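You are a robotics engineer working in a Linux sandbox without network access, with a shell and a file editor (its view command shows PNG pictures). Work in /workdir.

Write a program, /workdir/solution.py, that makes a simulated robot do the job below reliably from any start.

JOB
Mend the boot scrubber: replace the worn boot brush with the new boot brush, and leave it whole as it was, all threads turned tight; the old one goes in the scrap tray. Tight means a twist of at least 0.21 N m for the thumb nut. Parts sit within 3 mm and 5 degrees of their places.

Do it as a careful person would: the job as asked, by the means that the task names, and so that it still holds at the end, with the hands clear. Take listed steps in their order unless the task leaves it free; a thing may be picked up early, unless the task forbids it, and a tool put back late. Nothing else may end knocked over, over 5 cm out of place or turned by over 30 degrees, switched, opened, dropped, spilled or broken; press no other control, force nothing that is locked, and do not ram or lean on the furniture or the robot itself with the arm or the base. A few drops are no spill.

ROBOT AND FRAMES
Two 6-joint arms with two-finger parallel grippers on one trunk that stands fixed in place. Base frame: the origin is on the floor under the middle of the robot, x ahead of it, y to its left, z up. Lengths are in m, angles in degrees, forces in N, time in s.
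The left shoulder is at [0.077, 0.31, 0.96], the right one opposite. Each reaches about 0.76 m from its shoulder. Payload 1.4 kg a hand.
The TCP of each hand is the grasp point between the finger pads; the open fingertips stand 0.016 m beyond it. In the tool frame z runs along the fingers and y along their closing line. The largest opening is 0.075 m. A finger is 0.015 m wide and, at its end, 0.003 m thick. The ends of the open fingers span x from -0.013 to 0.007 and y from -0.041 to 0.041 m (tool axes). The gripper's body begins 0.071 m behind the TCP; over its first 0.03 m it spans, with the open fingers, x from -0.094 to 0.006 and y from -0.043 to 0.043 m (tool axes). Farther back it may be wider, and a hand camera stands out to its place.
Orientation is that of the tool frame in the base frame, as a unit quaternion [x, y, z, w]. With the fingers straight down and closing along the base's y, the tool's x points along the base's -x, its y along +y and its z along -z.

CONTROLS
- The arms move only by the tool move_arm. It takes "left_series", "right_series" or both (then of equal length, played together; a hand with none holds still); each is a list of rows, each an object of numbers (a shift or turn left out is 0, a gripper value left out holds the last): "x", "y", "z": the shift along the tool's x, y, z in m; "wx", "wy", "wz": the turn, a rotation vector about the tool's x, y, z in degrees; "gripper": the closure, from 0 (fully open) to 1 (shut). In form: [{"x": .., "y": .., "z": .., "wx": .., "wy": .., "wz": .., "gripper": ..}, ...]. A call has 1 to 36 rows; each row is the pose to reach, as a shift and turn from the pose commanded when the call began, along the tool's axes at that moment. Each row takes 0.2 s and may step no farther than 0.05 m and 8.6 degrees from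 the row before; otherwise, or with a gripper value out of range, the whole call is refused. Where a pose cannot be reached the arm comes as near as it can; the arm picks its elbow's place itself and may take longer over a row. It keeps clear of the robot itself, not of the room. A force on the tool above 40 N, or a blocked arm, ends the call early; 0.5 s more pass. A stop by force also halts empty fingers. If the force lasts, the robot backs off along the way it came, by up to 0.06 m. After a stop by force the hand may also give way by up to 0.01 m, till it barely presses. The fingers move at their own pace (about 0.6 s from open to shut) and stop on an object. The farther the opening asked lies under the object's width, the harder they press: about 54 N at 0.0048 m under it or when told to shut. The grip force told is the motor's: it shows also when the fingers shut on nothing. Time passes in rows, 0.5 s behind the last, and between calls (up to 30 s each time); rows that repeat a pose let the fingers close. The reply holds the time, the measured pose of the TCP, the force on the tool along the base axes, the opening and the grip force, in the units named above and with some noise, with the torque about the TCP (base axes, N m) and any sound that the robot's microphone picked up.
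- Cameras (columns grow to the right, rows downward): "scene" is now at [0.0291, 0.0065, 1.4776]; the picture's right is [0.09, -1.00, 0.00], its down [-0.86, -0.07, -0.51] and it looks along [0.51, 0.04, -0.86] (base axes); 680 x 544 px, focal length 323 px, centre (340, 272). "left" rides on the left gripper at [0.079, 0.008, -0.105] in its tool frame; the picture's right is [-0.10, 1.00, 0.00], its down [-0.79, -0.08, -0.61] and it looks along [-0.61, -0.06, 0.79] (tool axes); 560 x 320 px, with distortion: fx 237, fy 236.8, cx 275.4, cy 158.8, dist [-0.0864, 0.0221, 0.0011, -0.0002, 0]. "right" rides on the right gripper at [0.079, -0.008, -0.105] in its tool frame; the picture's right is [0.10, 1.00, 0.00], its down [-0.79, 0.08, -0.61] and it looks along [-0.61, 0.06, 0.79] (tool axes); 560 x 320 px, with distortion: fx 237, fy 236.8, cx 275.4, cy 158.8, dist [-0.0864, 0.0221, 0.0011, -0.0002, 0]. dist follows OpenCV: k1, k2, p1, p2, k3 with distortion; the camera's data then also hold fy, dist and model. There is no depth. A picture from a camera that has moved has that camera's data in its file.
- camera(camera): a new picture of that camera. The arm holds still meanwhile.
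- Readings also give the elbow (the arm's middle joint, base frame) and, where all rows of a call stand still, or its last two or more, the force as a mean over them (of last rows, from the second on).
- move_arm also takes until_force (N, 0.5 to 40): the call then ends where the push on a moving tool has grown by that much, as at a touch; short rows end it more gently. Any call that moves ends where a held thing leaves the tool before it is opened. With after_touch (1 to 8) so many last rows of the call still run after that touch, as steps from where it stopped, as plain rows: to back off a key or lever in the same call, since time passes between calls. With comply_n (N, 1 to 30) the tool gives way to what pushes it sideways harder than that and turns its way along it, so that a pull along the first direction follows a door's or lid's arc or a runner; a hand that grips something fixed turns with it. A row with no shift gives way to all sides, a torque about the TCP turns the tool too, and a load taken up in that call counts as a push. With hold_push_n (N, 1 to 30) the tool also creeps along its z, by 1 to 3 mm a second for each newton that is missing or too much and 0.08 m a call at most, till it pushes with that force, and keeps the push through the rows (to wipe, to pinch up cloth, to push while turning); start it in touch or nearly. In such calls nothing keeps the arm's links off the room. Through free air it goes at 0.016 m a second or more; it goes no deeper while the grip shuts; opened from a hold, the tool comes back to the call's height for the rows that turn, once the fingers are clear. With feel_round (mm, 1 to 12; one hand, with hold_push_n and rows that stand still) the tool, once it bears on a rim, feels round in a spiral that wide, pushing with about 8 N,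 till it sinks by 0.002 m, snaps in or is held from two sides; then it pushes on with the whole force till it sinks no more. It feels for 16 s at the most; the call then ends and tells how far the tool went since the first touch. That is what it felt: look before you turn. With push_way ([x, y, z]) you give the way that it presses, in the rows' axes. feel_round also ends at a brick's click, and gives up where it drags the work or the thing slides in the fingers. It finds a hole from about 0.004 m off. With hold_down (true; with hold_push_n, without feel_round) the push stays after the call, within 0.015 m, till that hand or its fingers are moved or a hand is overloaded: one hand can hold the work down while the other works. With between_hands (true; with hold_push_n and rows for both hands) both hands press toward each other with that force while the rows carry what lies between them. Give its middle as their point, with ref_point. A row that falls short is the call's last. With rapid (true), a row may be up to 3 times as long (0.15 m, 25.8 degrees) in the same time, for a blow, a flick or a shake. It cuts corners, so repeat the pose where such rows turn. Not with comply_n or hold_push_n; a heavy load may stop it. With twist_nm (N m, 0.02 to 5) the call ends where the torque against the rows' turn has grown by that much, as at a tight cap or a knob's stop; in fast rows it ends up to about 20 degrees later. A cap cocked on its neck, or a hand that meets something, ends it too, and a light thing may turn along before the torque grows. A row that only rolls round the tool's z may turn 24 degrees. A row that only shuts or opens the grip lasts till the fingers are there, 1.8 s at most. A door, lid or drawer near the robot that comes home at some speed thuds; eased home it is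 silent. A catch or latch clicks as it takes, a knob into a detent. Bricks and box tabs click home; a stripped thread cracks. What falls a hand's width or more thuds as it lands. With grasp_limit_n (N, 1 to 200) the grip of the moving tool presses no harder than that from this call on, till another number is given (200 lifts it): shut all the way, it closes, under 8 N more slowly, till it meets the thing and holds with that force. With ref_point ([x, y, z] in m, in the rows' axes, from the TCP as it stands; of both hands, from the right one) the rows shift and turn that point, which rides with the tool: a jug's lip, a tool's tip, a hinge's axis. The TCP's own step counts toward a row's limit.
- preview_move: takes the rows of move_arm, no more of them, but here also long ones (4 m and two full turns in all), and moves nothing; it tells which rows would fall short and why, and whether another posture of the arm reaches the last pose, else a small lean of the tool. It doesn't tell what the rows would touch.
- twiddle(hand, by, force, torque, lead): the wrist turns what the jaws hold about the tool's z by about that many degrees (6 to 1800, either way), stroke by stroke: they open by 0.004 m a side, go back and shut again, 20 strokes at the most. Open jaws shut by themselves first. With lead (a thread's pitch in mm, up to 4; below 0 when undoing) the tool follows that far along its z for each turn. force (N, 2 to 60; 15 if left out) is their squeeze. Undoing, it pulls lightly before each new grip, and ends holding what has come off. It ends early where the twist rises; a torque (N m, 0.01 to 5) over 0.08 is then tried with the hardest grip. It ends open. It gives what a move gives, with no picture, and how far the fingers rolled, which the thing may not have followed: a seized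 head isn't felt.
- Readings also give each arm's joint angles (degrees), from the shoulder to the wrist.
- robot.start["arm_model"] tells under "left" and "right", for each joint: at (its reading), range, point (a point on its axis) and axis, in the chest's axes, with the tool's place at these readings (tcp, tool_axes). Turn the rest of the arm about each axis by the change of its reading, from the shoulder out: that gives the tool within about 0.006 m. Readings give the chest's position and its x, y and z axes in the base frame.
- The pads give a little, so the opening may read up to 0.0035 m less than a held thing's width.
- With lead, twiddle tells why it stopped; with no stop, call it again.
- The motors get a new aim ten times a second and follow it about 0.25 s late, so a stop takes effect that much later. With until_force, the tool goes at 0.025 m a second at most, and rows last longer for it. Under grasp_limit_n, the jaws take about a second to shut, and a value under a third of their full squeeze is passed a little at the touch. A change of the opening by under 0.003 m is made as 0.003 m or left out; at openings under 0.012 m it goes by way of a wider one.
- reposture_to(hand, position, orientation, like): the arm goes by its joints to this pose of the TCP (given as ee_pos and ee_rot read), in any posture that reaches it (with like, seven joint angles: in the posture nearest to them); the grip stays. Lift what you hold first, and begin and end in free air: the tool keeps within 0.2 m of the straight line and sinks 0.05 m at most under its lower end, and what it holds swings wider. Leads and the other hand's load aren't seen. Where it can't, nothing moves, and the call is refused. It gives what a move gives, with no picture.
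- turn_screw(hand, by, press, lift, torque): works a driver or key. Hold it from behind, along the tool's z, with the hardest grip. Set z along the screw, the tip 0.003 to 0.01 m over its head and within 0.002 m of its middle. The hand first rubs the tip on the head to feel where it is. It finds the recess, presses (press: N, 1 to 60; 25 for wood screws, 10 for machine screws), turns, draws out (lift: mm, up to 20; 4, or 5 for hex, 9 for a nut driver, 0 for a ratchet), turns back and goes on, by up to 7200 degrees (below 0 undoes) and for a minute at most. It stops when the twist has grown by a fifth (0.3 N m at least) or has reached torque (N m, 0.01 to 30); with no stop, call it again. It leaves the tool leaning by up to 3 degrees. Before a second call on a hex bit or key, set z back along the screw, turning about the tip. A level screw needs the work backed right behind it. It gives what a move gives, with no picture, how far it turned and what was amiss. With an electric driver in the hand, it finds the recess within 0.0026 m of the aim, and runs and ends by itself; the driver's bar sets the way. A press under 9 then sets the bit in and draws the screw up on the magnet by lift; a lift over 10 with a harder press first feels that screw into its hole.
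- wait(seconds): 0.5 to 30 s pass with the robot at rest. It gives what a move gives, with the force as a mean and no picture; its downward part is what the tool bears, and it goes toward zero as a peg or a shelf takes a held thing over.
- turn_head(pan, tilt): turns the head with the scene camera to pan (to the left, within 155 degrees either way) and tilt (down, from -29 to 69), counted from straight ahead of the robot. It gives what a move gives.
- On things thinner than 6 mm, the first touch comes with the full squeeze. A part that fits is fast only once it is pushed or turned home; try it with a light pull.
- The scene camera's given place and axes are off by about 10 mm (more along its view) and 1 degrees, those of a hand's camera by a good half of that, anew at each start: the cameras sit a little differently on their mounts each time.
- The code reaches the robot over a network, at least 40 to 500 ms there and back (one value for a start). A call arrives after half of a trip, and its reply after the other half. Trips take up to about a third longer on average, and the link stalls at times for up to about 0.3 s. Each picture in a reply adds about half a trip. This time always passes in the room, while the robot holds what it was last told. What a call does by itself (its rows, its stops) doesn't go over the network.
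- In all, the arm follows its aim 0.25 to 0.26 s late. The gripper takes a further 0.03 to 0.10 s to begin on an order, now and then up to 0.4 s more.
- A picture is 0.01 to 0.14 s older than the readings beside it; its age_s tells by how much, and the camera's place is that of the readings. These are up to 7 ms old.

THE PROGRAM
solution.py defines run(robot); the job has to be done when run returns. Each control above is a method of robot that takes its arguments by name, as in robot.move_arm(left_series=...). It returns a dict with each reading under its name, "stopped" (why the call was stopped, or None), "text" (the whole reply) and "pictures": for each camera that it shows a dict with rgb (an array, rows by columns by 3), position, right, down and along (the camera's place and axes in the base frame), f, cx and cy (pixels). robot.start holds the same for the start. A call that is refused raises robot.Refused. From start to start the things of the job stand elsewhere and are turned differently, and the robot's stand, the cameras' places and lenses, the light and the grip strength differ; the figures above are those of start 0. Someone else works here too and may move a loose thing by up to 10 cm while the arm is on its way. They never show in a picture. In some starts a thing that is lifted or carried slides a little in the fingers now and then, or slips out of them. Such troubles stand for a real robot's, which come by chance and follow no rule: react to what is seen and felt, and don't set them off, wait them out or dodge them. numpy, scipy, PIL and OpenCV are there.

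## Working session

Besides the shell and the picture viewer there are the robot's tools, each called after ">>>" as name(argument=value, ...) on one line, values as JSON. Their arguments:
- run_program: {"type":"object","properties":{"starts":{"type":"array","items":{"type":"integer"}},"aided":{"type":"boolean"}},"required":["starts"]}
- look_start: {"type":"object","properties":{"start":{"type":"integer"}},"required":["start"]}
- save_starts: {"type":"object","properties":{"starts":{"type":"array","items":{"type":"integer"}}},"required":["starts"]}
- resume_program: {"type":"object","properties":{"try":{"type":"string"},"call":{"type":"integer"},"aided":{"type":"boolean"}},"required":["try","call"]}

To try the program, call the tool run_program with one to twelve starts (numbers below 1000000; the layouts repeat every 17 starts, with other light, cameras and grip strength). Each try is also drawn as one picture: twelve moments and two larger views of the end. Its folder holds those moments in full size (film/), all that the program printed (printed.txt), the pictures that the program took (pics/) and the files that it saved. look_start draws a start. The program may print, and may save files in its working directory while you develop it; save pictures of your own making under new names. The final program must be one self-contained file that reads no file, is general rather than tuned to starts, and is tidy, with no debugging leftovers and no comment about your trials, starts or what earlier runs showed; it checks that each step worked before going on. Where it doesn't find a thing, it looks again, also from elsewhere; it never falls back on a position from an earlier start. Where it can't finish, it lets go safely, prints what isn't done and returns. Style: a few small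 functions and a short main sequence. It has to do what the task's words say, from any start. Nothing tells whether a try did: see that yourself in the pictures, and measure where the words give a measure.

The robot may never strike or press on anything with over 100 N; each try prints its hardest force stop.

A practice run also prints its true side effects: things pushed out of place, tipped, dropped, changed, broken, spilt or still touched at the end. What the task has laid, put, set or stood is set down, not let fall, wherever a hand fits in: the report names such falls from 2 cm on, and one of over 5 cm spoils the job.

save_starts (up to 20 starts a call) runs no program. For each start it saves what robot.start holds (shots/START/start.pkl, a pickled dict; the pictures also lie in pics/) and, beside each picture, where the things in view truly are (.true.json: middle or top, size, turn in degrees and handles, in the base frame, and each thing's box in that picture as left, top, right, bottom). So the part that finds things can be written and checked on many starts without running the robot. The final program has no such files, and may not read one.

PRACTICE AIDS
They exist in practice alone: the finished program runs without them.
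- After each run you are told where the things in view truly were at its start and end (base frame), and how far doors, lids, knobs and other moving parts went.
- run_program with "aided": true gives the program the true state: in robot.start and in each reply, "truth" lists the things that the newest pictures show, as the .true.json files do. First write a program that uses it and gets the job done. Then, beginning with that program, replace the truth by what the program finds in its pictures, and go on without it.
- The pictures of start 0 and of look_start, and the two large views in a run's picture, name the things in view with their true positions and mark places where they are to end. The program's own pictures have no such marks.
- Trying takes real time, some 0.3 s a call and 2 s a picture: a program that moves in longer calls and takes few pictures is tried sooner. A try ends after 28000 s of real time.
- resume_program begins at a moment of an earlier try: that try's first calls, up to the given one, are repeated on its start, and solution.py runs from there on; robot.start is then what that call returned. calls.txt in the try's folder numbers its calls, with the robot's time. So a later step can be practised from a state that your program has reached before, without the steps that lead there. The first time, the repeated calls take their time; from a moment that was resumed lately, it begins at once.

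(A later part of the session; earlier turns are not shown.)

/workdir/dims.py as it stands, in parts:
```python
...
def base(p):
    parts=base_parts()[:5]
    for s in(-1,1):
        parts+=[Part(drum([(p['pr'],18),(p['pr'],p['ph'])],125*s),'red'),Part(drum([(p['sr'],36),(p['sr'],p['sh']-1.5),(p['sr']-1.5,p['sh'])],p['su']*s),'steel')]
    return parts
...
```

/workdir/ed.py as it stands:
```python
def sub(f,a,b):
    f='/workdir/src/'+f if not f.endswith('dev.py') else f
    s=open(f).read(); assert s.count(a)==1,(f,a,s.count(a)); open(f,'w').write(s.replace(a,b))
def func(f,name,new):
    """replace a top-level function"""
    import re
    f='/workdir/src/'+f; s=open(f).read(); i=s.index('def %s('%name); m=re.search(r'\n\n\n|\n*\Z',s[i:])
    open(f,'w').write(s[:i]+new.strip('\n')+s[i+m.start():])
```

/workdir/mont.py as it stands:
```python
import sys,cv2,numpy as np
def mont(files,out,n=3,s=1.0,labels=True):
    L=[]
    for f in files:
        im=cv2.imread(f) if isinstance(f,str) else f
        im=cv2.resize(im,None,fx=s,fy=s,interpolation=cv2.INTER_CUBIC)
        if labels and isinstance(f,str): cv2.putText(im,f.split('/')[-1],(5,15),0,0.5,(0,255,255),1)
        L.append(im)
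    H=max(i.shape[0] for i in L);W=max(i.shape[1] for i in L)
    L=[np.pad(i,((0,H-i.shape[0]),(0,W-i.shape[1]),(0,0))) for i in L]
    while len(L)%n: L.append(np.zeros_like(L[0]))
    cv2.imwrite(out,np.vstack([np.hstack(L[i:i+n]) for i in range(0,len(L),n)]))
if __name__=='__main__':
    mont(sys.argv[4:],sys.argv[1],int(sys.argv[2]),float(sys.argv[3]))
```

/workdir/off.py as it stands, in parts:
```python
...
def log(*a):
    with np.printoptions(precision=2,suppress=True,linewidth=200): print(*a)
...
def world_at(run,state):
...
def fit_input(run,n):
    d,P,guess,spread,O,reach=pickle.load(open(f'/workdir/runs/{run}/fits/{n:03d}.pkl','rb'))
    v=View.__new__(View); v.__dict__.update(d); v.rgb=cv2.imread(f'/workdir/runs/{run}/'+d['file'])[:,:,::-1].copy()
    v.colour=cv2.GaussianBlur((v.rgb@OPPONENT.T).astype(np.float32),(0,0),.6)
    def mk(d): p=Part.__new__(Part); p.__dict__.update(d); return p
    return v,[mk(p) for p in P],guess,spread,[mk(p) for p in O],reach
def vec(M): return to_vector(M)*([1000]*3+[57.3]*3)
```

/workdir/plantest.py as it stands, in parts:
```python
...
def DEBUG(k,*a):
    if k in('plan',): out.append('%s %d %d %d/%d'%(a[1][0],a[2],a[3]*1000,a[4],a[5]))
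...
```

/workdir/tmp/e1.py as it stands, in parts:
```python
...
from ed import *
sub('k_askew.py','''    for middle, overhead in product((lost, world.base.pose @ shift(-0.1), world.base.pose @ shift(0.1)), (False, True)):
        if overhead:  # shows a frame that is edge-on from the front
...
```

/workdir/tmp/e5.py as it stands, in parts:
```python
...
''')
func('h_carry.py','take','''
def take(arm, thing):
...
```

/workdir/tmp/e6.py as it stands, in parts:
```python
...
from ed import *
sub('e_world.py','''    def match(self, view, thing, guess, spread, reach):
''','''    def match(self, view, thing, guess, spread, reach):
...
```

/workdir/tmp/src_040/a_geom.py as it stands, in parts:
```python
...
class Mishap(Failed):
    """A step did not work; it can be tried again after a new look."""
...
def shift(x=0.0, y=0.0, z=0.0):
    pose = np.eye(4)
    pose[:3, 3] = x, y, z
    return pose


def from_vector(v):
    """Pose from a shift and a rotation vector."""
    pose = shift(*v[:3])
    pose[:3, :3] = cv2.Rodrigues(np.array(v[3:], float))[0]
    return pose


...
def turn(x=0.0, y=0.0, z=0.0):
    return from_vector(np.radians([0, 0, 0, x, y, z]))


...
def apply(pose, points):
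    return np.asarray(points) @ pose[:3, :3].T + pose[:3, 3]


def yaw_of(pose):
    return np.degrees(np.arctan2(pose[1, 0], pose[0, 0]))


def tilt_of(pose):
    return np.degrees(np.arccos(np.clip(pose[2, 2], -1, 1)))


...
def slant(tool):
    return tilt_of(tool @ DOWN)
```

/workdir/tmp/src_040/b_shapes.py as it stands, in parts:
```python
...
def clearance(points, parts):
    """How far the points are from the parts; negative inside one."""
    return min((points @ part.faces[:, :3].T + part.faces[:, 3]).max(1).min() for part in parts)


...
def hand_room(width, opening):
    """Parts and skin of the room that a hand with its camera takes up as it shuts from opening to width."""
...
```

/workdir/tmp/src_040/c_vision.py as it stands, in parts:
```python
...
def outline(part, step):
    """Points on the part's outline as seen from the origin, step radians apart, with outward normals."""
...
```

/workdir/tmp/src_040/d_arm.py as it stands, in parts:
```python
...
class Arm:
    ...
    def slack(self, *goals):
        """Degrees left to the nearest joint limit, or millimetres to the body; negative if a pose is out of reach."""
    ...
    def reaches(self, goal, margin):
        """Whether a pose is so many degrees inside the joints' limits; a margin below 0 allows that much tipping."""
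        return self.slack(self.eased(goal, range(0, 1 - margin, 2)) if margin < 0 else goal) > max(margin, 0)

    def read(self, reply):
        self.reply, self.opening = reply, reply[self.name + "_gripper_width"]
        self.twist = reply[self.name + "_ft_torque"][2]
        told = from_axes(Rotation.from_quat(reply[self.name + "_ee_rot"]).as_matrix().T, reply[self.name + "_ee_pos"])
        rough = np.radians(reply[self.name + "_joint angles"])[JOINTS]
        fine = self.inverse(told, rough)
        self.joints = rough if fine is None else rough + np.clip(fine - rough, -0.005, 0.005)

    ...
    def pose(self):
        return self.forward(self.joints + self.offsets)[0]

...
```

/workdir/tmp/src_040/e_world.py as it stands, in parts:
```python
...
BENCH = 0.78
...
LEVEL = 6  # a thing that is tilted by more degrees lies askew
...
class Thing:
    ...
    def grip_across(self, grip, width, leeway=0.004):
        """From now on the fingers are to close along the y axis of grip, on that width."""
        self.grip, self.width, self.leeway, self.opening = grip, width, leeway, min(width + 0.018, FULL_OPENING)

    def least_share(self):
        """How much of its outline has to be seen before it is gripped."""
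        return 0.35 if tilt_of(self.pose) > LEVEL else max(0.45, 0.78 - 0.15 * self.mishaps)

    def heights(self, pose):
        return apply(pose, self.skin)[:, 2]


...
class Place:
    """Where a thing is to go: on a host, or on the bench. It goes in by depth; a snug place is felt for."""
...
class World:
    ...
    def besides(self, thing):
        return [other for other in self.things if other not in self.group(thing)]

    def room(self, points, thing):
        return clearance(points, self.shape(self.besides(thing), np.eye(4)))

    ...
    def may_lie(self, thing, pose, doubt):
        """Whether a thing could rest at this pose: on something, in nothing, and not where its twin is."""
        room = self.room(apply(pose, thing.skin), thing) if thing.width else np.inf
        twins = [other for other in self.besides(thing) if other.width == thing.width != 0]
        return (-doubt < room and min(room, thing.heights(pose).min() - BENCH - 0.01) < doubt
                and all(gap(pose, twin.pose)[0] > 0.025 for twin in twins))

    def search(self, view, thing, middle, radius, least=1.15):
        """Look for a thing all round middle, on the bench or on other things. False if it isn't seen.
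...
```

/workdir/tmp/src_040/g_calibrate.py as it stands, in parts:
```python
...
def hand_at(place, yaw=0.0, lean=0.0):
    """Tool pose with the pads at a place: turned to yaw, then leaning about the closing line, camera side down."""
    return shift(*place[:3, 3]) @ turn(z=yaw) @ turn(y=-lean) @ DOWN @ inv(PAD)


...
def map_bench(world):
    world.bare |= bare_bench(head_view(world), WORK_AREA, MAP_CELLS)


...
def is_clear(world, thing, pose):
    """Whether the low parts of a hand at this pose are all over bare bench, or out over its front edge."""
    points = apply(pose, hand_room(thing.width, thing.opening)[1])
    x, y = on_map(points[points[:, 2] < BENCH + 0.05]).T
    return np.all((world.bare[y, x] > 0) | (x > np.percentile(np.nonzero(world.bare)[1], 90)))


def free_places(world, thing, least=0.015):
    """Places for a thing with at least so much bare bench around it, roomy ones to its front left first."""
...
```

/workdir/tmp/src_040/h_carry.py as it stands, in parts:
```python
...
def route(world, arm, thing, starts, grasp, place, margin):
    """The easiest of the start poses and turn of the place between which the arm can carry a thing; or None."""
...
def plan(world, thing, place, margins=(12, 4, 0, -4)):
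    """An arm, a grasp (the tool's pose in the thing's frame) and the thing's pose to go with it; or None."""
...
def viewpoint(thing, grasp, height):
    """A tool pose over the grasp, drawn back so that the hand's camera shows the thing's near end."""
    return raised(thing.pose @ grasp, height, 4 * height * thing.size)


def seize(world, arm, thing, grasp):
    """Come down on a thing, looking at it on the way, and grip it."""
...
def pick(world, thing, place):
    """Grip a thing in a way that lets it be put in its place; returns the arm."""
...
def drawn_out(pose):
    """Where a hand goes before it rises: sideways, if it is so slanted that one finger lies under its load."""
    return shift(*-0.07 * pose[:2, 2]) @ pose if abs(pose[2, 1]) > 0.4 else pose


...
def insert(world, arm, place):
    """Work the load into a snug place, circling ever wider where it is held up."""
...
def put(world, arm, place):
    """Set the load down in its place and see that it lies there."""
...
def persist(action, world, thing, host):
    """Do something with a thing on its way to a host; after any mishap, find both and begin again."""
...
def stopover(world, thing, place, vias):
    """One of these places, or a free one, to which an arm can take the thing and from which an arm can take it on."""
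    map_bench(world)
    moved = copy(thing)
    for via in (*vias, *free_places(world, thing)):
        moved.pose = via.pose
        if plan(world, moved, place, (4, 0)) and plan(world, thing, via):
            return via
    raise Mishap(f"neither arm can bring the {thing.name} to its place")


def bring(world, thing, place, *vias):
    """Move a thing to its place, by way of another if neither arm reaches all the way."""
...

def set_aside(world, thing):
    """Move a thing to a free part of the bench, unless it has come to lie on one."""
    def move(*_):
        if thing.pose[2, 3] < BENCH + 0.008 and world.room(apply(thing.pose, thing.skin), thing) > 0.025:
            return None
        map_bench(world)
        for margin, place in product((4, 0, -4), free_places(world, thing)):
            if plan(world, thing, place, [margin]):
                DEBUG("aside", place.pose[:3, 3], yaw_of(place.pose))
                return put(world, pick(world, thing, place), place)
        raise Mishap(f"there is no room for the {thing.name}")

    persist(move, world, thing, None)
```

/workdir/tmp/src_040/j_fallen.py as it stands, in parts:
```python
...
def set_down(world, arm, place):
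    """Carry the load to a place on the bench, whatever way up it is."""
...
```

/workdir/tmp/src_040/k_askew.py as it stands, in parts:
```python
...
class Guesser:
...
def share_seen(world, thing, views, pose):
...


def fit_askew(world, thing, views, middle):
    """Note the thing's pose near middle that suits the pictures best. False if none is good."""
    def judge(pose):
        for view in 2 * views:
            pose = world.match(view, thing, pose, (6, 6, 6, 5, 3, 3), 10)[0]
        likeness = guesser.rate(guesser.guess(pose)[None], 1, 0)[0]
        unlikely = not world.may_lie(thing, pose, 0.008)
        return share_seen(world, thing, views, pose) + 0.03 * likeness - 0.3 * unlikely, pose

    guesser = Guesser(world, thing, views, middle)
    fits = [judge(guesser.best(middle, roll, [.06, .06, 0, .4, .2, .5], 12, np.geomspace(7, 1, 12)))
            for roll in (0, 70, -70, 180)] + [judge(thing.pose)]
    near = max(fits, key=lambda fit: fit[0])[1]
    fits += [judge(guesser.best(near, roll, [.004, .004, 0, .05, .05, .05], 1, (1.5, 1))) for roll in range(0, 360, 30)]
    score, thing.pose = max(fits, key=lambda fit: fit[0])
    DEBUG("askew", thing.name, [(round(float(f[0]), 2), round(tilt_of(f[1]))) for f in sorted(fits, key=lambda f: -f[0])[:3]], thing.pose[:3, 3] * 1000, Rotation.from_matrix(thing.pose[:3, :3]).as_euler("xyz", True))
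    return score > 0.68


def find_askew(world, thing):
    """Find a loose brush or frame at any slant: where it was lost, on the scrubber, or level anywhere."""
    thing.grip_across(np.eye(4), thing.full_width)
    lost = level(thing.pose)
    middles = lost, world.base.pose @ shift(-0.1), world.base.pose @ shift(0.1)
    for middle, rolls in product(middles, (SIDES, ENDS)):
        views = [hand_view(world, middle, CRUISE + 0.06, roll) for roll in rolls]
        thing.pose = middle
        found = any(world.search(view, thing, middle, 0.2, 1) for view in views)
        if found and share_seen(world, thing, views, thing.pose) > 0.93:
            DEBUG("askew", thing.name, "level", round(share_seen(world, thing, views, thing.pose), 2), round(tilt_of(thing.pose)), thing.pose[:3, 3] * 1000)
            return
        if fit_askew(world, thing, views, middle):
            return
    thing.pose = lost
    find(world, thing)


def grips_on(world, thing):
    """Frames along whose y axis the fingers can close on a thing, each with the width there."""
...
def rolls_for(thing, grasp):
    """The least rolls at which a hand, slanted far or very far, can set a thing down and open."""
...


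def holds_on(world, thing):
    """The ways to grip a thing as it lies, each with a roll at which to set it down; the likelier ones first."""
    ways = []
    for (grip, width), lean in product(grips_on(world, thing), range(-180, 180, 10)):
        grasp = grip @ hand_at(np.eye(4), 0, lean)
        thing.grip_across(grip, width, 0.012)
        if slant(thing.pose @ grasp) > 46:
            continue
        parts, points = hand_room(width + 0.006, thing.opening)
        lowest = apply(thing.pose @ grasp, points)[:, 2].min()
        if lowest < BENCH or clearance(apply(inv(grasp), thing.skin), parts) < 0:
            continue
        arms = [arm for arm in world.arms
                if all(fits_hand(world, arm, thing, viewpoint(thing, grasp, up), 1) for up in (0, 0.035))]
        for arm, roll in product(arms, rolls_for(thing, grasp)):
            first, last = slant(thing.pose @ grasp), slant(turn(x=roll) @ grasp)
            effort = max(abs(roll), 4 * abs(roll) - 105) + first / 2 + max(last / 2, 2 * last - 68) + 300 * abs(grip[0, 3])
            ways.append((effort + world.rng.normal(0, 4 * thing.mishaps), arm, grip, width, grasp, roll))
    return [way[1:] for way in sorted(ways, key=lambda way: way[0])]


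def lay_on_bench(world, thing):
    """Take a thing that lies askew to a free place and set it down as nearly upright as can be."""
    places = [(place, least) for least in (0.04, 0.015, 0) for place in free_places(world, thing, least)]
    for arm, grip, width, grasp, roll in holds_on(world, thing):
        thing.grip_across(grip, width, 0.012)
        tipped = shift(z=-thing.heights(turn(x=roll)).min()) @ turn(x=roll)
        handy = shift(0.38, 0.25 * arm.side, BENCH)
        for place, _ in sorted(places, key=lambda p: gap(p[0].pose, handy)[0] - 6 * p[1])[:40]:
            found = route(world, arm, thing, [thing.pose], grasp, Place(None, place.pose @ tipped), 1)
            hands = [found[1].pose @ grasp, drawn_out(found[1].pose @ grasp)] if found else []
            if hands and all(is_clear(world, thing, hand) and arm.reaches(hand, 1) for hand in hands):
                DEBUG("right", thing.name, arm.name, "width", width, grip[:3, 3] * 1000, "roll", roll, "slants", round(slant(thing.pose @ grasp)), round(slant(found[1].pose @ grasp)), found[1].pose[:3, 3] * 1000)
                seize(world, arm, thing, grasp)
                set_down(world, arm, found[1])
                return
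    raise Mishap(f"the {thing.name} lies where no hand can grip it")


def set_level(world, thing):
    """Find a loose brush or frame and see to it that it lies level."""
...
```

```bash
cd /workdir && cat > tmp/ng.py <<'EOF'
import sys,time; sys.path.insert(0,'/workdir')
from off import *
import off
CASES={'57':('040_start57',3,'worn',[400.23,-94.6,818.75],[38.75,3.59,77.15]),'45':('040_start45',4,'new',[467.99,146.6,828.39],[105.16,1.5,78.92])}
def case(k):
    run,st,name,p,e=CASES[k]; w=world_at(run,st); t=getattr(w,name); t.host=None; t.seated=False
    t.pose=from_vector(np.r_[np.array(p)/1000,Rotation.from_euler('xyz',e,True).as_rotvec()]); return w,t
if __name__=='__main__':
  for k in sys.argv[1:]:
    w,t=case(k); log(k,'in base',vec(inv(w.base.pose)@t.pose),'holds',len(holds_on(w,t)))
    for (grip,width),lean in product(grips_on(w,t),range(-180,180,10)):
        grasp=grip@hand_at(np.eye(4),0,lean); t.grip_across(grip,width,.012); H=t.pose@grasp
        if slant(H)>46 or lean%20: continue
        parts,points=hand_room(width+.006,t.opening)
        if apply(H,points)[:,2].min()<BENCH or clearance(apply(inv(grasp),t.skin),parts)<0: continue
        parts,points=hand_room(t.width,t.opening); room=min(w.room(apply(H,points),t),min(clearance(apply(inv(H)@o.pose,o.skin),parts) for o in w.besides(t)))
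        sl=[round(min(a.slack(viewpoint(t,grasp,u)) for u in (0,.035))) for a in w.arms]
        if max(sl)>-5: log(grip[:3,3]*1000,width,lean,'slant',round(slant(H)),'room',round(room*1000),sl,rolls_for(t,grasp))
EOF
python tmp/ng.py 57 45 | cut -c1-120 | awk 'NR<45 || /in base/'; python tmp/ng.py 45 | head -40
```

```text
57 in base [133.47  22.21  37.63  -1.84  57.81 163.71] holds 2
[-80.   0.  11.] 0.052 -20 slant 41 room -3 [-90, 0] {0}
[-55.   0.  11.] 0.052 -20 slant 41 room 0 [-90, 0] {0}
[-30.   0.  11.] 0.052 -20 slant 41 room 4 [-90, 0] {0}
[ 0.  0. 11.] 0.052 -20 slant 41 room -3 [-90, -1] {0}
[30.  0. 11.] 0.052 -20 slant 41 room -5 [-90, -2] {0}
45 in base [-151.46   54.71   49.14   16.62  133.68  102.78] holds 0
[-55.   -8.4  21.5] 0.043 -140 slant 41 room -13 [-90, 12] {45, 70}
[-55.   -8.4  21.5] 0.043 160 slant 26 room 0 [-2, -90] {50}
[-55.    0.   21.5] 0.043 -140 slant 41 room -11 [-90, 8] {45, 70}
[-55.    8.4  21.5] 0.043 -140 slant 41 room -10 [-90, 4] {45, 70}
[-30.   -8.4  21.5] 0.043 160 slant 26 room 0 [-3, -90] {50}
[-86. -12.   9.] 0.018 -140 slant 41 room -13 [-90, 32] {70, 55}
[-86.   0.   9.] 0.018 -140 slant 41 room -10 [-90, 29] {45, 70}
[-86.  12.   9.] 0.018 -140 slant 41 room -8 [-90, 25] {45, 70}
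45 in base [-151.46   54.71   49.14   16.62  133.68  102.78] holds 0
[-55.   -8.4  21.5] 0.043 -140 slant 41 room -13 [-90, 12] {45, 70}
[-55.   -8.4  21.5] 0.043 160 slant 26 room 0 [-2, -90] {50}
[-55.    0.   21.5] 0.043 -140 slant 41 room -11 [-90, 8] {45, 70}
[-55.    8.4  21.5] 0.043 -140 slant 41 room -10 [-90, 4] {45, 70}
[-30.   -8.4  21.5] 0.043 160 slant 26 room 0 [-3, -90] {50}
[-86. -12.   9.] 0.018 -140 slant 41 room -13 [-90, 32] {70, 55}
[-86.   0.   9.] 0.018 -140 slant 41 room -10 [-90, 29] {45, 70}
[-86.  12.   9.] 0.018 -140 slant 41 room -8 [-90, 25] {45, 70}
```

```bash
cd /workdir && for r in 43 64; do echo == $r; grep -B4 "^MISHAP.*\(has moved\|not where\)" runs/040_start$r/dbg.txt | grep "^look\|^MISH" | cut -c1-140 | head -24; done
```

```text
== 43
look worn brush 0.05 [ 0.92  9.75  0.2  -0.07 -0.01  2.53] fit (957, 74)
MISHAP the worn brush is not where it was
look scraper frame 0.58 [ 6.41  1.12  0.24  1.26  1.85 -0.37] fit (1593, 173)
MISHAP the scraper frame is not where it was
look scraper frame 0.53 [ 7.77  1.73 -0.1   1.11  1.53  0.12] fit (1799, 179)
look scraper frame 0.45 [ 0.29  1.33  0.56  0.38  0.14 -0.12] fit (1800, 171)
MISHAP the scraper frame has moved
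look scraper frame 0.56 [ 6.28  1.12  0.46  1.51  1.42 -0.14] fit (2004, 156)
look scraper frame 0.43 [ 0.98  1.61 -0.44  0.44  0.16  0.07] fit (2005, 169)
MISHAP the scraper frame has moved
look scraper frame 0.56 [ 6.92  1.37 -0.09  1.14  1.41 -0.33] fit (2210, 137)
look scraper frame 0.41 [ 0.99  2.07 -0.3   0.1  -0.06  0.08] fit (2211, 144)
MISHAP the scraper frame has moved
look scraper frame 0.59 [ 8.31  1.71 -1.5   0.49  1.26  0.24] fit (2417, 162)
look scraper frame 0.39 [ 1.27  0.96  0.6   0.1  -0.16 -0.29] fit (2418, 140)
MISHAP the scraper frame has moved
look scraper frame 0.45 [ 6.3   2.22 -1.15  0.76  1.8   0.06] fit (2622, 191)
look scraper frame 0.38 [ 0.91  0.58  1.7   0.38  0.02 -0.02] fit (2623, 186)
MISHAP the scraper frame has moved
look scraper frame 0.55 [ 5.85  0.95  1.06  1.24  1.62 -0.16] fit (2828, 179)
look scraper frame 0.28 [-0.67  3.06  1.45  0.37  0.76 -0.07] fit (2829, 224)
MISHAP the scraper frame has moved
look scraper frame 0.52 [ 5.87  0.77  0.61  1.02  1.43 -0.09] fit (3034, 159)
look scraper frame 0.39 [-1.73  2.42 -0.46  0.27 -0.36  0.12] fit (3035, 175)
== 64
look worn brush 0.56 [-1.09 -0.39 -0.3   0.44 -0.07 -0.43] fit (522, 102)
MISHAP the worn brush is not where it was
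look worn brush 0.37 [ 0.74  1.98 -2.7   0.12 -0.05 -0.26] fit (717, 70)
MISHAP the worn brush is not where it was
look worn brush 0.3 [ 0.91  0.93 -5.26  0.04 -0.32  0.2 ] fit (898, 87)
MISHAP the worn brush is not where it was
look worn brush 0.19 [-3.87 -5.38 -0.05 -0.12 -0.11  0.46] fit (1079, 62)
MISHAP the worn brush is not where it was
look worn brush 0.29 [ 1.78  0.95 -3.22  0.22 -0.19 -0.18] fit (1259, 78)
MISHAP the worn brush is not where it was
look worn brush 0.46 [ 1.49  0.21 -1.99  0.27 -0.11 -0.6 ] fit (1453, 41)
look worn brush 0.42 [ 1.76 -0.31  0.9   0.01  0.15 -0.11] fit (1454, 53)
MISHAP the worn brush has moved
look new brush 0.95 [-0.4   4.39 -1.29  1.09  0.03 -0.59] fit (1644, 184)
look new brush 0.78 [-0.12  0.43 -0.13 -0.24  0.09 -0.02] fit (1645, 185)
MISHAP the new brush has moved
```

```bash
cd /workdir && python mont.py tmp/m.png 2 0.7 runs/040_start43/fits/{1799,1800}.jpg runs/040_start64/fits/{522,717,898,1645}.jpg; grep -n -B3 -A3 "fit (522\|fit (717" runs/040_start64/dbg.txt | cut -c1-330; grep -B7 "fit (1799" runs/040_start43/dbg.txt | cut -c1-250
```

```text
984-  t592.0 l n 17 [ 256.13  450.83 1028.41] F [3.9 1.8 2.5] Tz 0.04 w 20.7 g 0.1 {'rapid': True}
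985-  t592.8 r n 1 [ 253.75 -451.18 1028.88] F [ 1.8 -0.3 -0.3] Tz 0.0 w 70.0 g 0.0 
986-  t597.3 r n 19 [491.62  45.69 904.1 ] F [-5.6 -3.3 -0.6] Tz 0.03 w 70.0 g 0.1 {'rapid': True}
987:look worn brush 0.56 [-1.09 -0.39 -0.3   0.44 -0.07 -0.43] fit (522, 102)
988-MISHAP the worn brush is not where it was
989-    truth 320 ('scrubber ', 511, 21, 819, -82.0, 0) ('new boot ', 497, 283, 802, -162.0, 0) ('scraper f', 440, 479, 791, -105.0, 0) ('thumb nut', 426, 134, 807, -114.0, 0) ('thumb nut', 462, -110, 807, -8.0, 0) ('worn boot', 500, 8, 824, -83.0, 0) ('scrap tra', 462, -251, 795, -90.0, 0)
990-  t600.2 r n 10 [ 393.85 -259.69  966.78] F [6.7 0.1 2. ] Tz -0.04 w 70.0 g 0.1 {'rapid': True}
--
1228-  t643.3 l n 17 [ 257.46  451.55 1030.08] F [3.7 2.2 2.6] Tz -0.05 w 20.7 g 0.1 {'rapid': True}
1229-  t644.1 r n 1 [ 259.45 -449.88 1028.3 ] F [ 1.4 -1.2  0.6] Tz -0.02 w 70.0 g 0.0 
1230-  t648.0 r n 16 [514.5  -98.02 908.  ] F [-5.  -1.6  0.8] Tz -0.06 w 70.0 g 0.0 {'rapid': True}
1231:look worn brush 0.37 [ 0.74  1.98 -2.7   0.12 -0.05 -0.26] fit (717, 70)
1232-MISHAP the worn brush is not where it was
1233-    truth 333 ('scrubber ', 511, 21, 819, -82.0, 0) ('new boot ', 497, 283, 802, -162.0, 0) ('scraper f', 440, 479, 791, -105.0, 0) ('thumb nut', 426, 134, 807, -114.0, 0) ('thumb nut', 462, -110, 807, -8.0, 0) ('worn boot', 500, 8, 824, -83.0, 0) ('scrap tra', 462, -251, 795, -90.0, 0)
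1234-  t650.3 r n 7 [ 394.25 -259.19  966.59] F [5.2 1.7 2.1] Tz 0.05 w 70.0 g 0.0 {'rapid': True}
look scraper frame 0.67 [0.01 0.01 0.04 0.16 0.   0.01] fit (1798, 160)
askew scraper frame [(0.77, 3), (0.74, 2), (0.74, 3)] [418.55 -52.24 817.65] [-2.49 -0.67 79.03]
    truth [('scraper f', 423, -39, 828, -99.0, 0)] [('scrubber ', 423, -39, 819, -99.0, 0)]
plan scraper frame right 15 -0.012 46.56904575628033 45.471042218767366
plan scraper frame right 15 -0.012 46.56904575628033 45.471042218767366
  t1030.4 r n 1 [358.37 -95.71 965.49] F [2.2 2.5 0.6] Tz -0.05 w 75.1 g 0.1 
  t1031.8 r n 4 [ 400.22 -125.19  905.44] F [4.9 2.5 1.3] Tz -0.04 w 75.1 g 0.1 {'rapid': True}
look scraper frame 0.53 [ 7.77  1.73 -0.1   1.11  1.53  0.12] fit (1799, 179)
```

View /workdir/tmp/m.png

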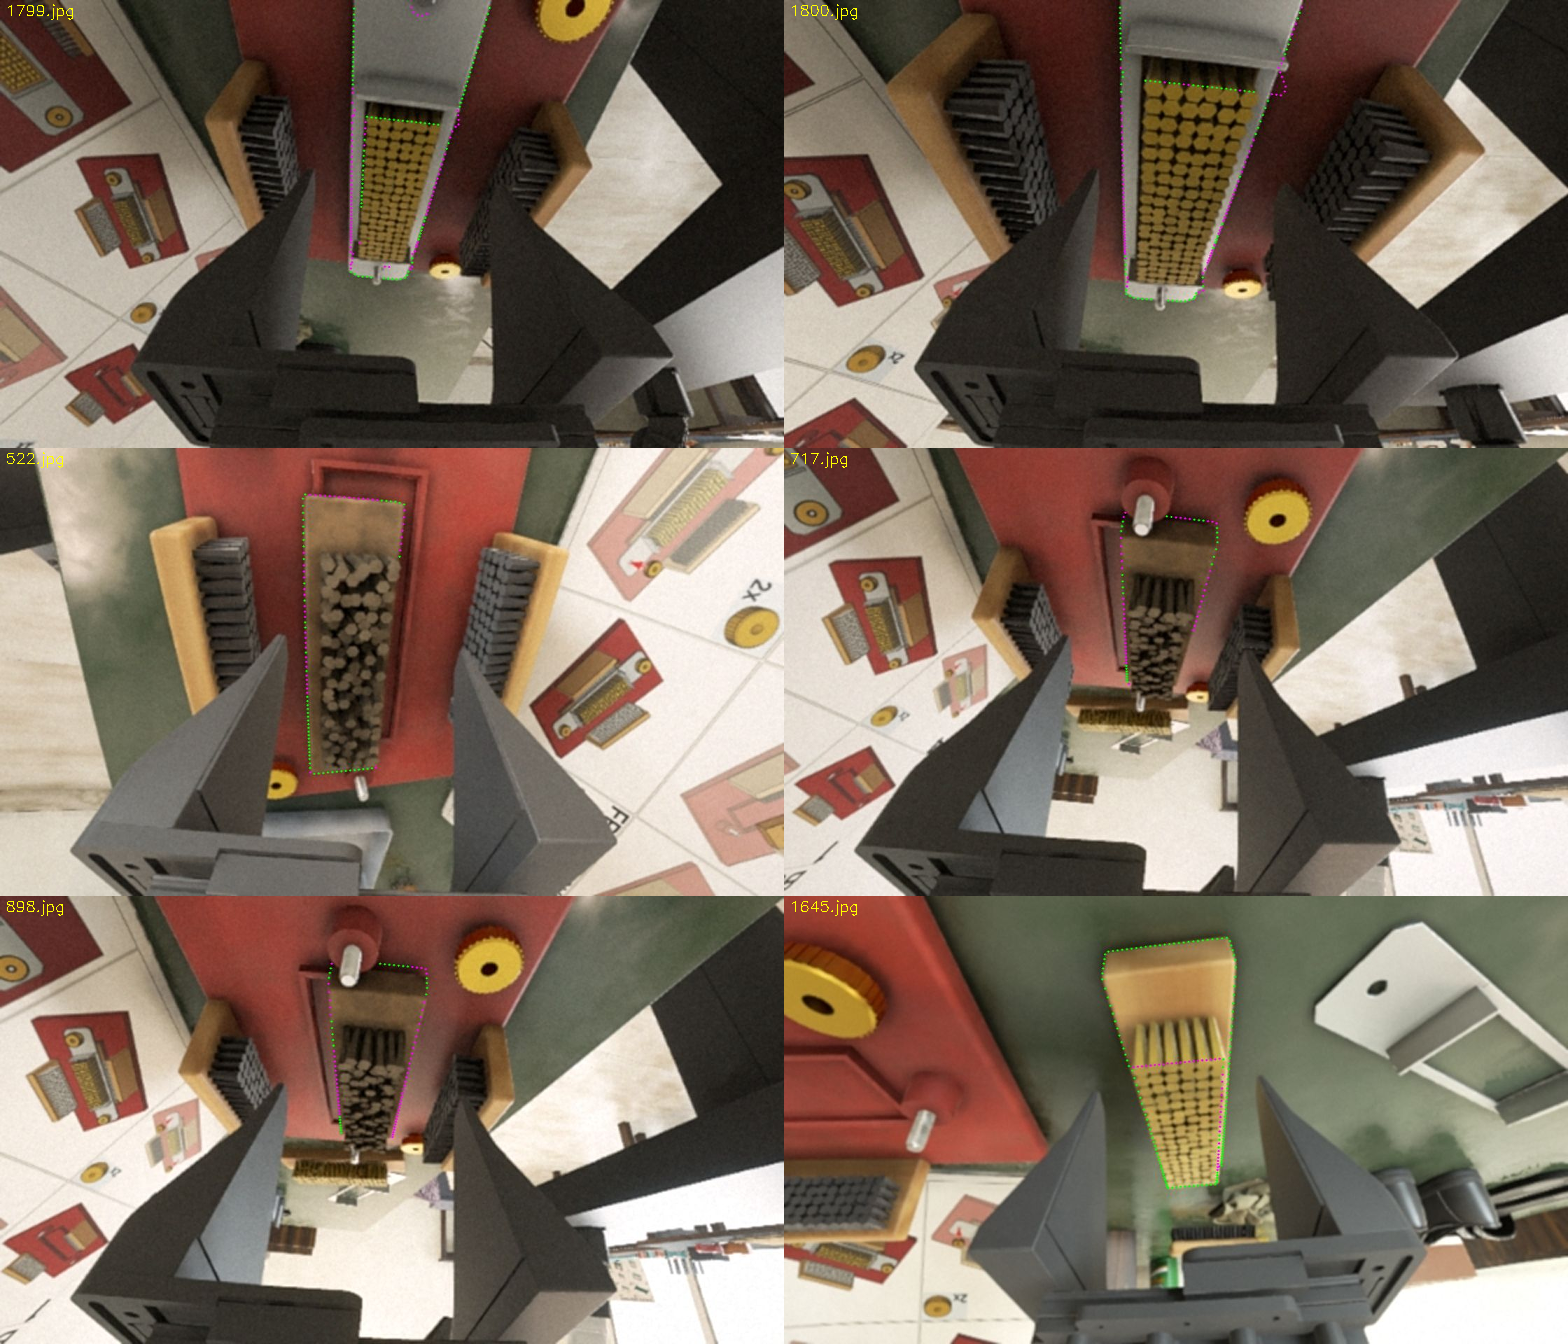

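```bash
cd /workdir && cat > tmp/e2.py <<'EOF'
import sys; sys.path.insert(0,'.')
from ed import *
sub('k_askew.py','''            for roll in (0, 70, -70, 180)] + [judge(thing.pose)]
''','''            for roll in (0, 70, -70, 180)] + [judge(thing.pose), judge(world.base.pose @ world.seats[world.frame])]
''')
EOF
python tmp/e2.py; cat > tmp/s43.py <<'EOF'
import sys,time,re; sys.path.insert(0,'/workdir')
from off import *
import off
run='040_start43'; w=world_at(run,5); t=w.frame; t.host=None; t.seated=False
L=open(f'runs/{run}/dbg.txt').read().split('\n')
log(vec(w.base.pose),vec(w.new.pose))
off.DEBUG=lambda k,*a: log(k,*a) if k=='askew' else None
for j in [j for j,l in enumerate(L) if l.startswith('askew')][-3:]:
    V=[]
    for l in L[j-3:j]:
        v,P,g,s,O,r=fit_input(run,int(re.search(r'fit \((\d+)',l)[1])); v.hand=O[-6:]; V.append(v)
    t.pose=shift(.418,-.052,.818)@turn(z=79); log(L[j][:100]); fit_askew(w,t,V,t.pose); log(vec(inv(w.base.pose)@t.pose),share_seen(w,t,V,t.pose), share_seen(w,t,V,w.base.pose@w.seats[t]))
EOF
python tmp/s43.py; grep "^look scrubber" runs/040_start43/dbg.txt | tail -3;  grep "^put" runs/040_start43/dbg.txt | tail -3
```

```text
[ 416.21  -52.35  781.23   -0.22   -0.06 -101.41] [ 416.25  -52.3   800.23   -0.22   -0.06 -101.41]
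askew scraper frame [(0.75, 2), (0.75, 2), (0.74, 2)] [418.74 -51.73 818.07] [-2.44 -0.41 79.06]
askew scraper frame [(0.67, 3), (0.66, 1), (0.66, 1)] [418.7  -51.75 818.15] [-2.67 -0.39 79.01]
[  -0.96    2.27   36.92   -0.92    4.31 -179.56] 0.41543282760955585 0.37032535527299926
askew scraper frame [(0.75, 2), (0.75, 2), (0.74, 2)] [418.52 -52.21 818.51] [-2.07 -0.28 78.87]
askew scraper frame [(0.66, 2), (0.65, 2), (0.64, 1)] [418.54 -52.3  818.37] [   2.27    0.38 -101.11]
[-0.39  2.22 37.14  2.35  0.57  0.28] 0.39450931453282184 0.35501371526552883
askew scraper frame [(0.79, 2), (0.78, 2), (0.78, 2)] [418.34 -52.11 818.08] [-2.27 -0.26 78.94]
askew scraper frame [(0.72, 2), (0.72, 2), (0.72, 1)] [418.2  -52.02 818.5 ] [-1.75 -0.11 78.88]
[  -0.59    1.83   37.27   -0.47    2.88 -179.71] 0.41728528194246356 0.411269962584983
look scrubber 0.94 [-3.1   0.63  1.62 -0.31  0.04 -0.03] fit (2831, 294)
look scrubber 0.93 [-1.89 -1.14  0.11  0.15  0.09  0.32] fit (3036, 297)
look scrubber 0.93 [-4.89 -1.1   1.8  -0.19  0.12  0.33] fit (3037, 296)
put right nut True 0.6
put worn brush True 1.4
put new brush True 1.9
```

```bash
cd /workdir && cat > tmp/e3.py <<'EOF'
import sys; sys.path.insert(0,'.')
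from ed import *
sub('k_askew.py','''def fit_askew(''','''def over_studs(world, thing, pose):
    """Whether this is the frame, down on its seat. Round a brush it shows little of its outline."""
    return thing is world.frame and gap(pose, world.base.pose @ world.seats[thing])[0] < 0.005 and tilt_of(pose) < LEVEL


def fit_askew(''')
sub('k_askew.py','''        unlikely = not world.may_lie(thing, pose, 0.008)
        return share_seen(world, thing, views, pose) + 0.03 * likeness - 0.3 * unlikely, pose
''','''        odds = 0.15 * over_studs(world, thing, pose) - 0.3 * (not world.may_lie(thing, pose, 0.008))
        return share_seen(world, thing, views, pose) + 0.03 * likeness + odds, pose
''')
sub('k_askew.py','''        find_askew(world, thing)
        if tilt_of''','''        find_askew(world, thing)
        if over_studs(world, thing, thing.pose):
            thing.pose, thing.host, thing.seated = world.base.pose @ world.seats[thing], world.base, True
        if tilt_of''')
sub('k_askew.py','def holds_on(world, thing):','def holds_on(world, thing, margin):')
sub('k_askew.py','viewpoint(thing, grasp, up), 1) for up','viewpoint(thing, grasp, up), margin) for up')
func('k_askew.py','lay_on_bench','''
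def lay_on_bench(world, thing):
    """Take a thing, by any grip, to a free place and set it down as nearly upright as can be."""
    places = [(place, least) for least in (0.04, 0.015, 0) for place in free_places(world, thing, least)]
    ways = ((margin, *hold) for margin in (1, -6) for hold in holds_on(world, thing, margin))
    for margin, arm, grip, width, grasp, roll in ways:
        thing.grip_across(grip, width, 0.012)
        tipped = shift(z=-thing.heights(turn(x=roll)).min()) @ turn(x=roll)
        handy = shift(0.38, 0.25 * arm.side, BENCH)
        for place, _ in sorted(places, key=lambda p: gap(p[0].pose, handy)[0] - 6 * p[1])[:40]:
            found = route(world, arm, thing, [thing.pose], grasp, Place(None, place.pose @ tipped), margin)
            hands = [found[1].pose @ grasp, drawn_out(found[1].pose @ grasp)] if found else []
            if hands and all(is_clear(world, thing, hand) and arm.reaches(hand, margin) for hand in hands):
                DEBUG("right", thing.name, arm.name, "width", width, grip[:3, 3] * 1000, "roll", roll, "slants", round(slant(thing.pose @ grasp)), round(slant(found[1].pose @ grasp)), "margin", margin, found[1].pose[:3, 3] * 1000)
                seize(world, arm, thing, grasp)
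                set_down(world, arm, found[1])
                return
    raise Mishap(f"the {thing.name} lies where no hand can grip it")
''')
sub('e_world.py','max(0.45, 0.78 - 0.15 * self.mishaps)','max(0.3, 0.78 - 0.16 * self.mishaps)')
sub('h_carry.py','''            return via
    raise Mishap(f"neither arm can bring the {thing.name} to its place")
''','''            return via
    if thing not in world.nuts:
        lay_on_bench(world, thing)
    raise Mishap(f"the {thing.name} lay awkwardly")
''')
func('h_carry.py','set_aside','''
def set_aside(world, thing):
    """Move a thing to a free part of the bench, unless it has come to lie on one."""
    def move(*_):
        on_bench = thing.pose[2, 3] < BENCH + 0.008
        if on_bench and world.room(apply(thing.pose, thing.skin), thing) > 0.025:
            return
        map_bench(world)
        for margin, place in product((4, 0, -4), free_places(world, thing)):
            if plan(world, thing, place, [margin]):
                DEBUG("aside", place.pose[:3, 3], yaw_of(place.pose))
                put(world, pick(world, thing, place), place)
                return
        if not on_bench:
            lay_on_bench(world, thing)
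            raise Mishap(f"the {thing.name} lay awkwardly")

    persist(move, world, thing, None)
''')
EOF
python tmp/e3.py; cat > tmp/ng2.py <<'EOF'
from ng import *
class Stop(Exception): pass
def stop(*a): raise Stop
off.seize=stop; S=[]; off.DEBUG=lambda k,*a: S.append(a) if k=='right' else None
for k in ('57','45'):
    w,t=case(k); t0=time.time()
    try: lay_on_bench(w,t)
    except Stop: log(k,round(time.time()-t0),*S[-1])
    except Mishap: log(k,round(time.time()-t0),'NONE',len(holds_on(w,t,-6)))
EOF
python tmp/ng2.py; python tmp/s43.py
```

```text
57 8 worn brush right width 0.036 [ 0.  0. 29.] roll 0 slants 41 20 margin -6 [ 351. -428.  780.]
45 15 new brush left width 0.043 [ 0.   0.  21.5] roll 35 slants 15 55 margin -6 [405.   490.   794.22]
[ 416.21  -52.35  781.23   -0.22   -0.06 -101.41] [ 416.25  -52.3   800.23   -0.22   -0.06 -101.41]
askew scraper frame [(0.75, 2), (0.75, 2), (0.74, 2)] [418.74 -51.73 818.07] [-2.44 -0.41 79.06]
askew scraper frame [(0.82, 3), (0.81, 1), (0.81, 1)] [418.7  -51.75 818.15] [-2.67 -0.39 79.01]
[  -0.96    2.27   36.92   -0.92    4.31 -179.56] 0.41543282760955585 0.37032535527299926
askew scraper frame [(0.75, 2), (0.75, 2), (0.74, 2)] [418.52 -52.21 818.51] [-2.07 -0.28 78.87]
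askew scraper frame [(0.81, 2), (0.8, 2), (0.79, 1)] [418.54 -52.3  818.37] [   2.27    0.38 -101.11]
[-0.39  2.22 37.14  2.35  0.57  0.28] 0.39450931453282184 0.35501371526552883
askew scraper frame [(0.79, 2), (0.78, 2), (0.78, 2)] [418.34 -52.11 818.08] [-2.27 -0.26 78.94]
askew scraper frame [(0.87, 2), (0.87, 2), (0.87, 1)] [418.2  -52.02 818.5 ] [-1.75 -0.11 78.88]
[  -0.59    1.83   37.27   -0.47    2.88 -179.71] 0.41728528194246356 0.411269962584983
```

```bash
cd /workdir && for r in 52 55 64; do echo == $r; grep -B7 "^MISHAP.*met something" runs/040_start$r/dbg.txt | cut -c1-260; done
```

```text
== 52
look scrap tray 1.0 [-0.77 -0.01  0.86  0.34  0.02  0.03] fit (490, 72)
look worn brush 0.93 [ 0.32 -0.07 -0.15  0.02 -0.01  0.08] fit (491, 84)
  t685.1 l n 2 [ 317.08 -187.09  843.89] F [ 0.5 -1.2  0. ] Tz -0.04 w 51.5 g 52.9 
lower 36.2 [-1.04 -0.4  33.52]
  t686.4 l n 2 [ 317.69 -187.59  844.89] F [ 0.6 -1.2 -1. ] Tz 0.01 w 51.5 g 53.0 
lower 31.2 [-0.43 -0.9  34.51]
  t687.8 l n 3 [ 317.48 -187.48  839.28] F [-0.9  3.8 -0.4] Tz -0.02 w 51.5 g 52.9  left hand out of reach, approached as far as the arm can: row 2 (row 2: the arm would meet the robot's body; short by 0.004 m and 0.0 degrees)
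MISHAP the worn brush met something
--
look scrap tray 0.91 [-0.31 -1.62  0.37  0.17  0.13 -0.04] fit (528, 76)
look worn brush 0.94 [-0.19  0.01 -0.81 -0.04  0.55  0.02] fit (529, 72)
  t773.4 l n 2 [ 296.36 -189.03  846.7 ] F [ 0.7 -3.2 -1.1] Tz -0.02 w 51.5 g 53.0 
lower 36.2 [ 0.27 -1.17 37.15]
  t775.0 l n 3 [ 296.5  -188.84  843.91] F [-0.5  4.5  0.2] Tz 0.01 w 51.5 g 52.8 
lower 31.2 [ 0.42 -0.98 34.36]
  t776.3 l n 3 [ 296.52 -189.4   843.99] F [-0.1 -0.7  0.2] Tz -0.03 w 51.5 g 53.1  left hand out of reach, approached as far as the arm can: row 2 (row 2: the arm would meet the robot's body; short by 0.003 m and 0.0 degrees)
MISHAP the worn brush met something
== 55
  t646.8 r n 5 [384.43 233.66 840.09] F [ 0.   0.  -0.3] Tz -0.01 w 70.0 g 0.1 
look worn brush 0.98 [ 2.4   3.32  1.73 -0.36  0.23  0.11] fit (569, 81)
  t648.9 r n 6 [380.89 250.65 821.56] F [-3.7 -7.2  0.3] Tz 0.05 w 70.0 g 0.0 
  t650.1 r n 3 [382.96 249.55 819.09] F [-3.6 -6.5  1.1] Tz 0.03 w 70.0 g 0.1 
  t651.3 r n 3 [377.64 245.9  805.8 ] F [-2.2 -3.7 -1.5] Tz -0.06 w 70.0 g 0.0 
settle 3 13.9
  t652.1 r n 1 [379.1  247.94 806.05] F [ 2.1  2.8 -0.7] Tz 0.02 w 70.0 g 0.0 
MISHAP the right hand met something
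--
  t703.6 r n 3 [378.8  247.64 812.4 ] F [ 3.8  5.6 -0.8] Tz -0.02 w 70.0 g 0.1 
settle 4 6.7
  t705.0 r n 4 [383.09 248.07 818.62] F [ 3.5  6.6 -1.3] Tz 0.01 w 70.0 g 0.0 
  t706.2 r n 3 [380.99 251.34 812.01] F [-4.6 -6.7  1. ] Tz 0.03 w 70.0 g 0.2 
  t707.8 r n 1 [380.8  251.83 811.23] F [3.7 3.6 2.7] Tz 0.04 w 51.2 g 57.5 
  t710.6 r n 11 [378.09 242.16 866.42] F [-3.8 -5.4 -3. ] Tz -0.03 w 51.2 g 58.5 
trail worn brush 32.2
MISHAP the worn brush met something
== 64
  t1198.4 l n 6 [477.62 584.79 827.77] F [-8.1 -5.2 -2. ] Tz 0.02 w 75.1 g 0.0 
look scraper frame 0.93 [ 1.57 -1.04 -0.42 -0.49 -0.53 -0.64] fit (1883, 268)
  t1200.6 l n 6 [484.01 564.22 805.92] F [5.7 4.3 0.3] Tz -0.03 w 75.1 g 0.1 
  t1201.8 l n 3 [484.36 564.02 797.7 ] F [-1.9  0.6  2.9] Tz -0.03 w 75.1 g 0.1 
  t1203.4 l n 1 [481.39 563.02 797.35] F [2.6 2.  4. ] Tz 0.03 w 59.2 g 59.8 
  t1206.5 l n 12 [476.59 559.49 860.3 ] F [ 0.2 -0.1 -4.9] Tz -0.01 w 59.2 g 59.9 
trail scraper frame 26.0
MISHAP the scraper frame met something
```

```bash
cd /workdir && rm -rf tmp/src_041 && cp -r src tmp/src_041 && cp tmp/drop_big.py solution.py
```

```text
(no output)
```

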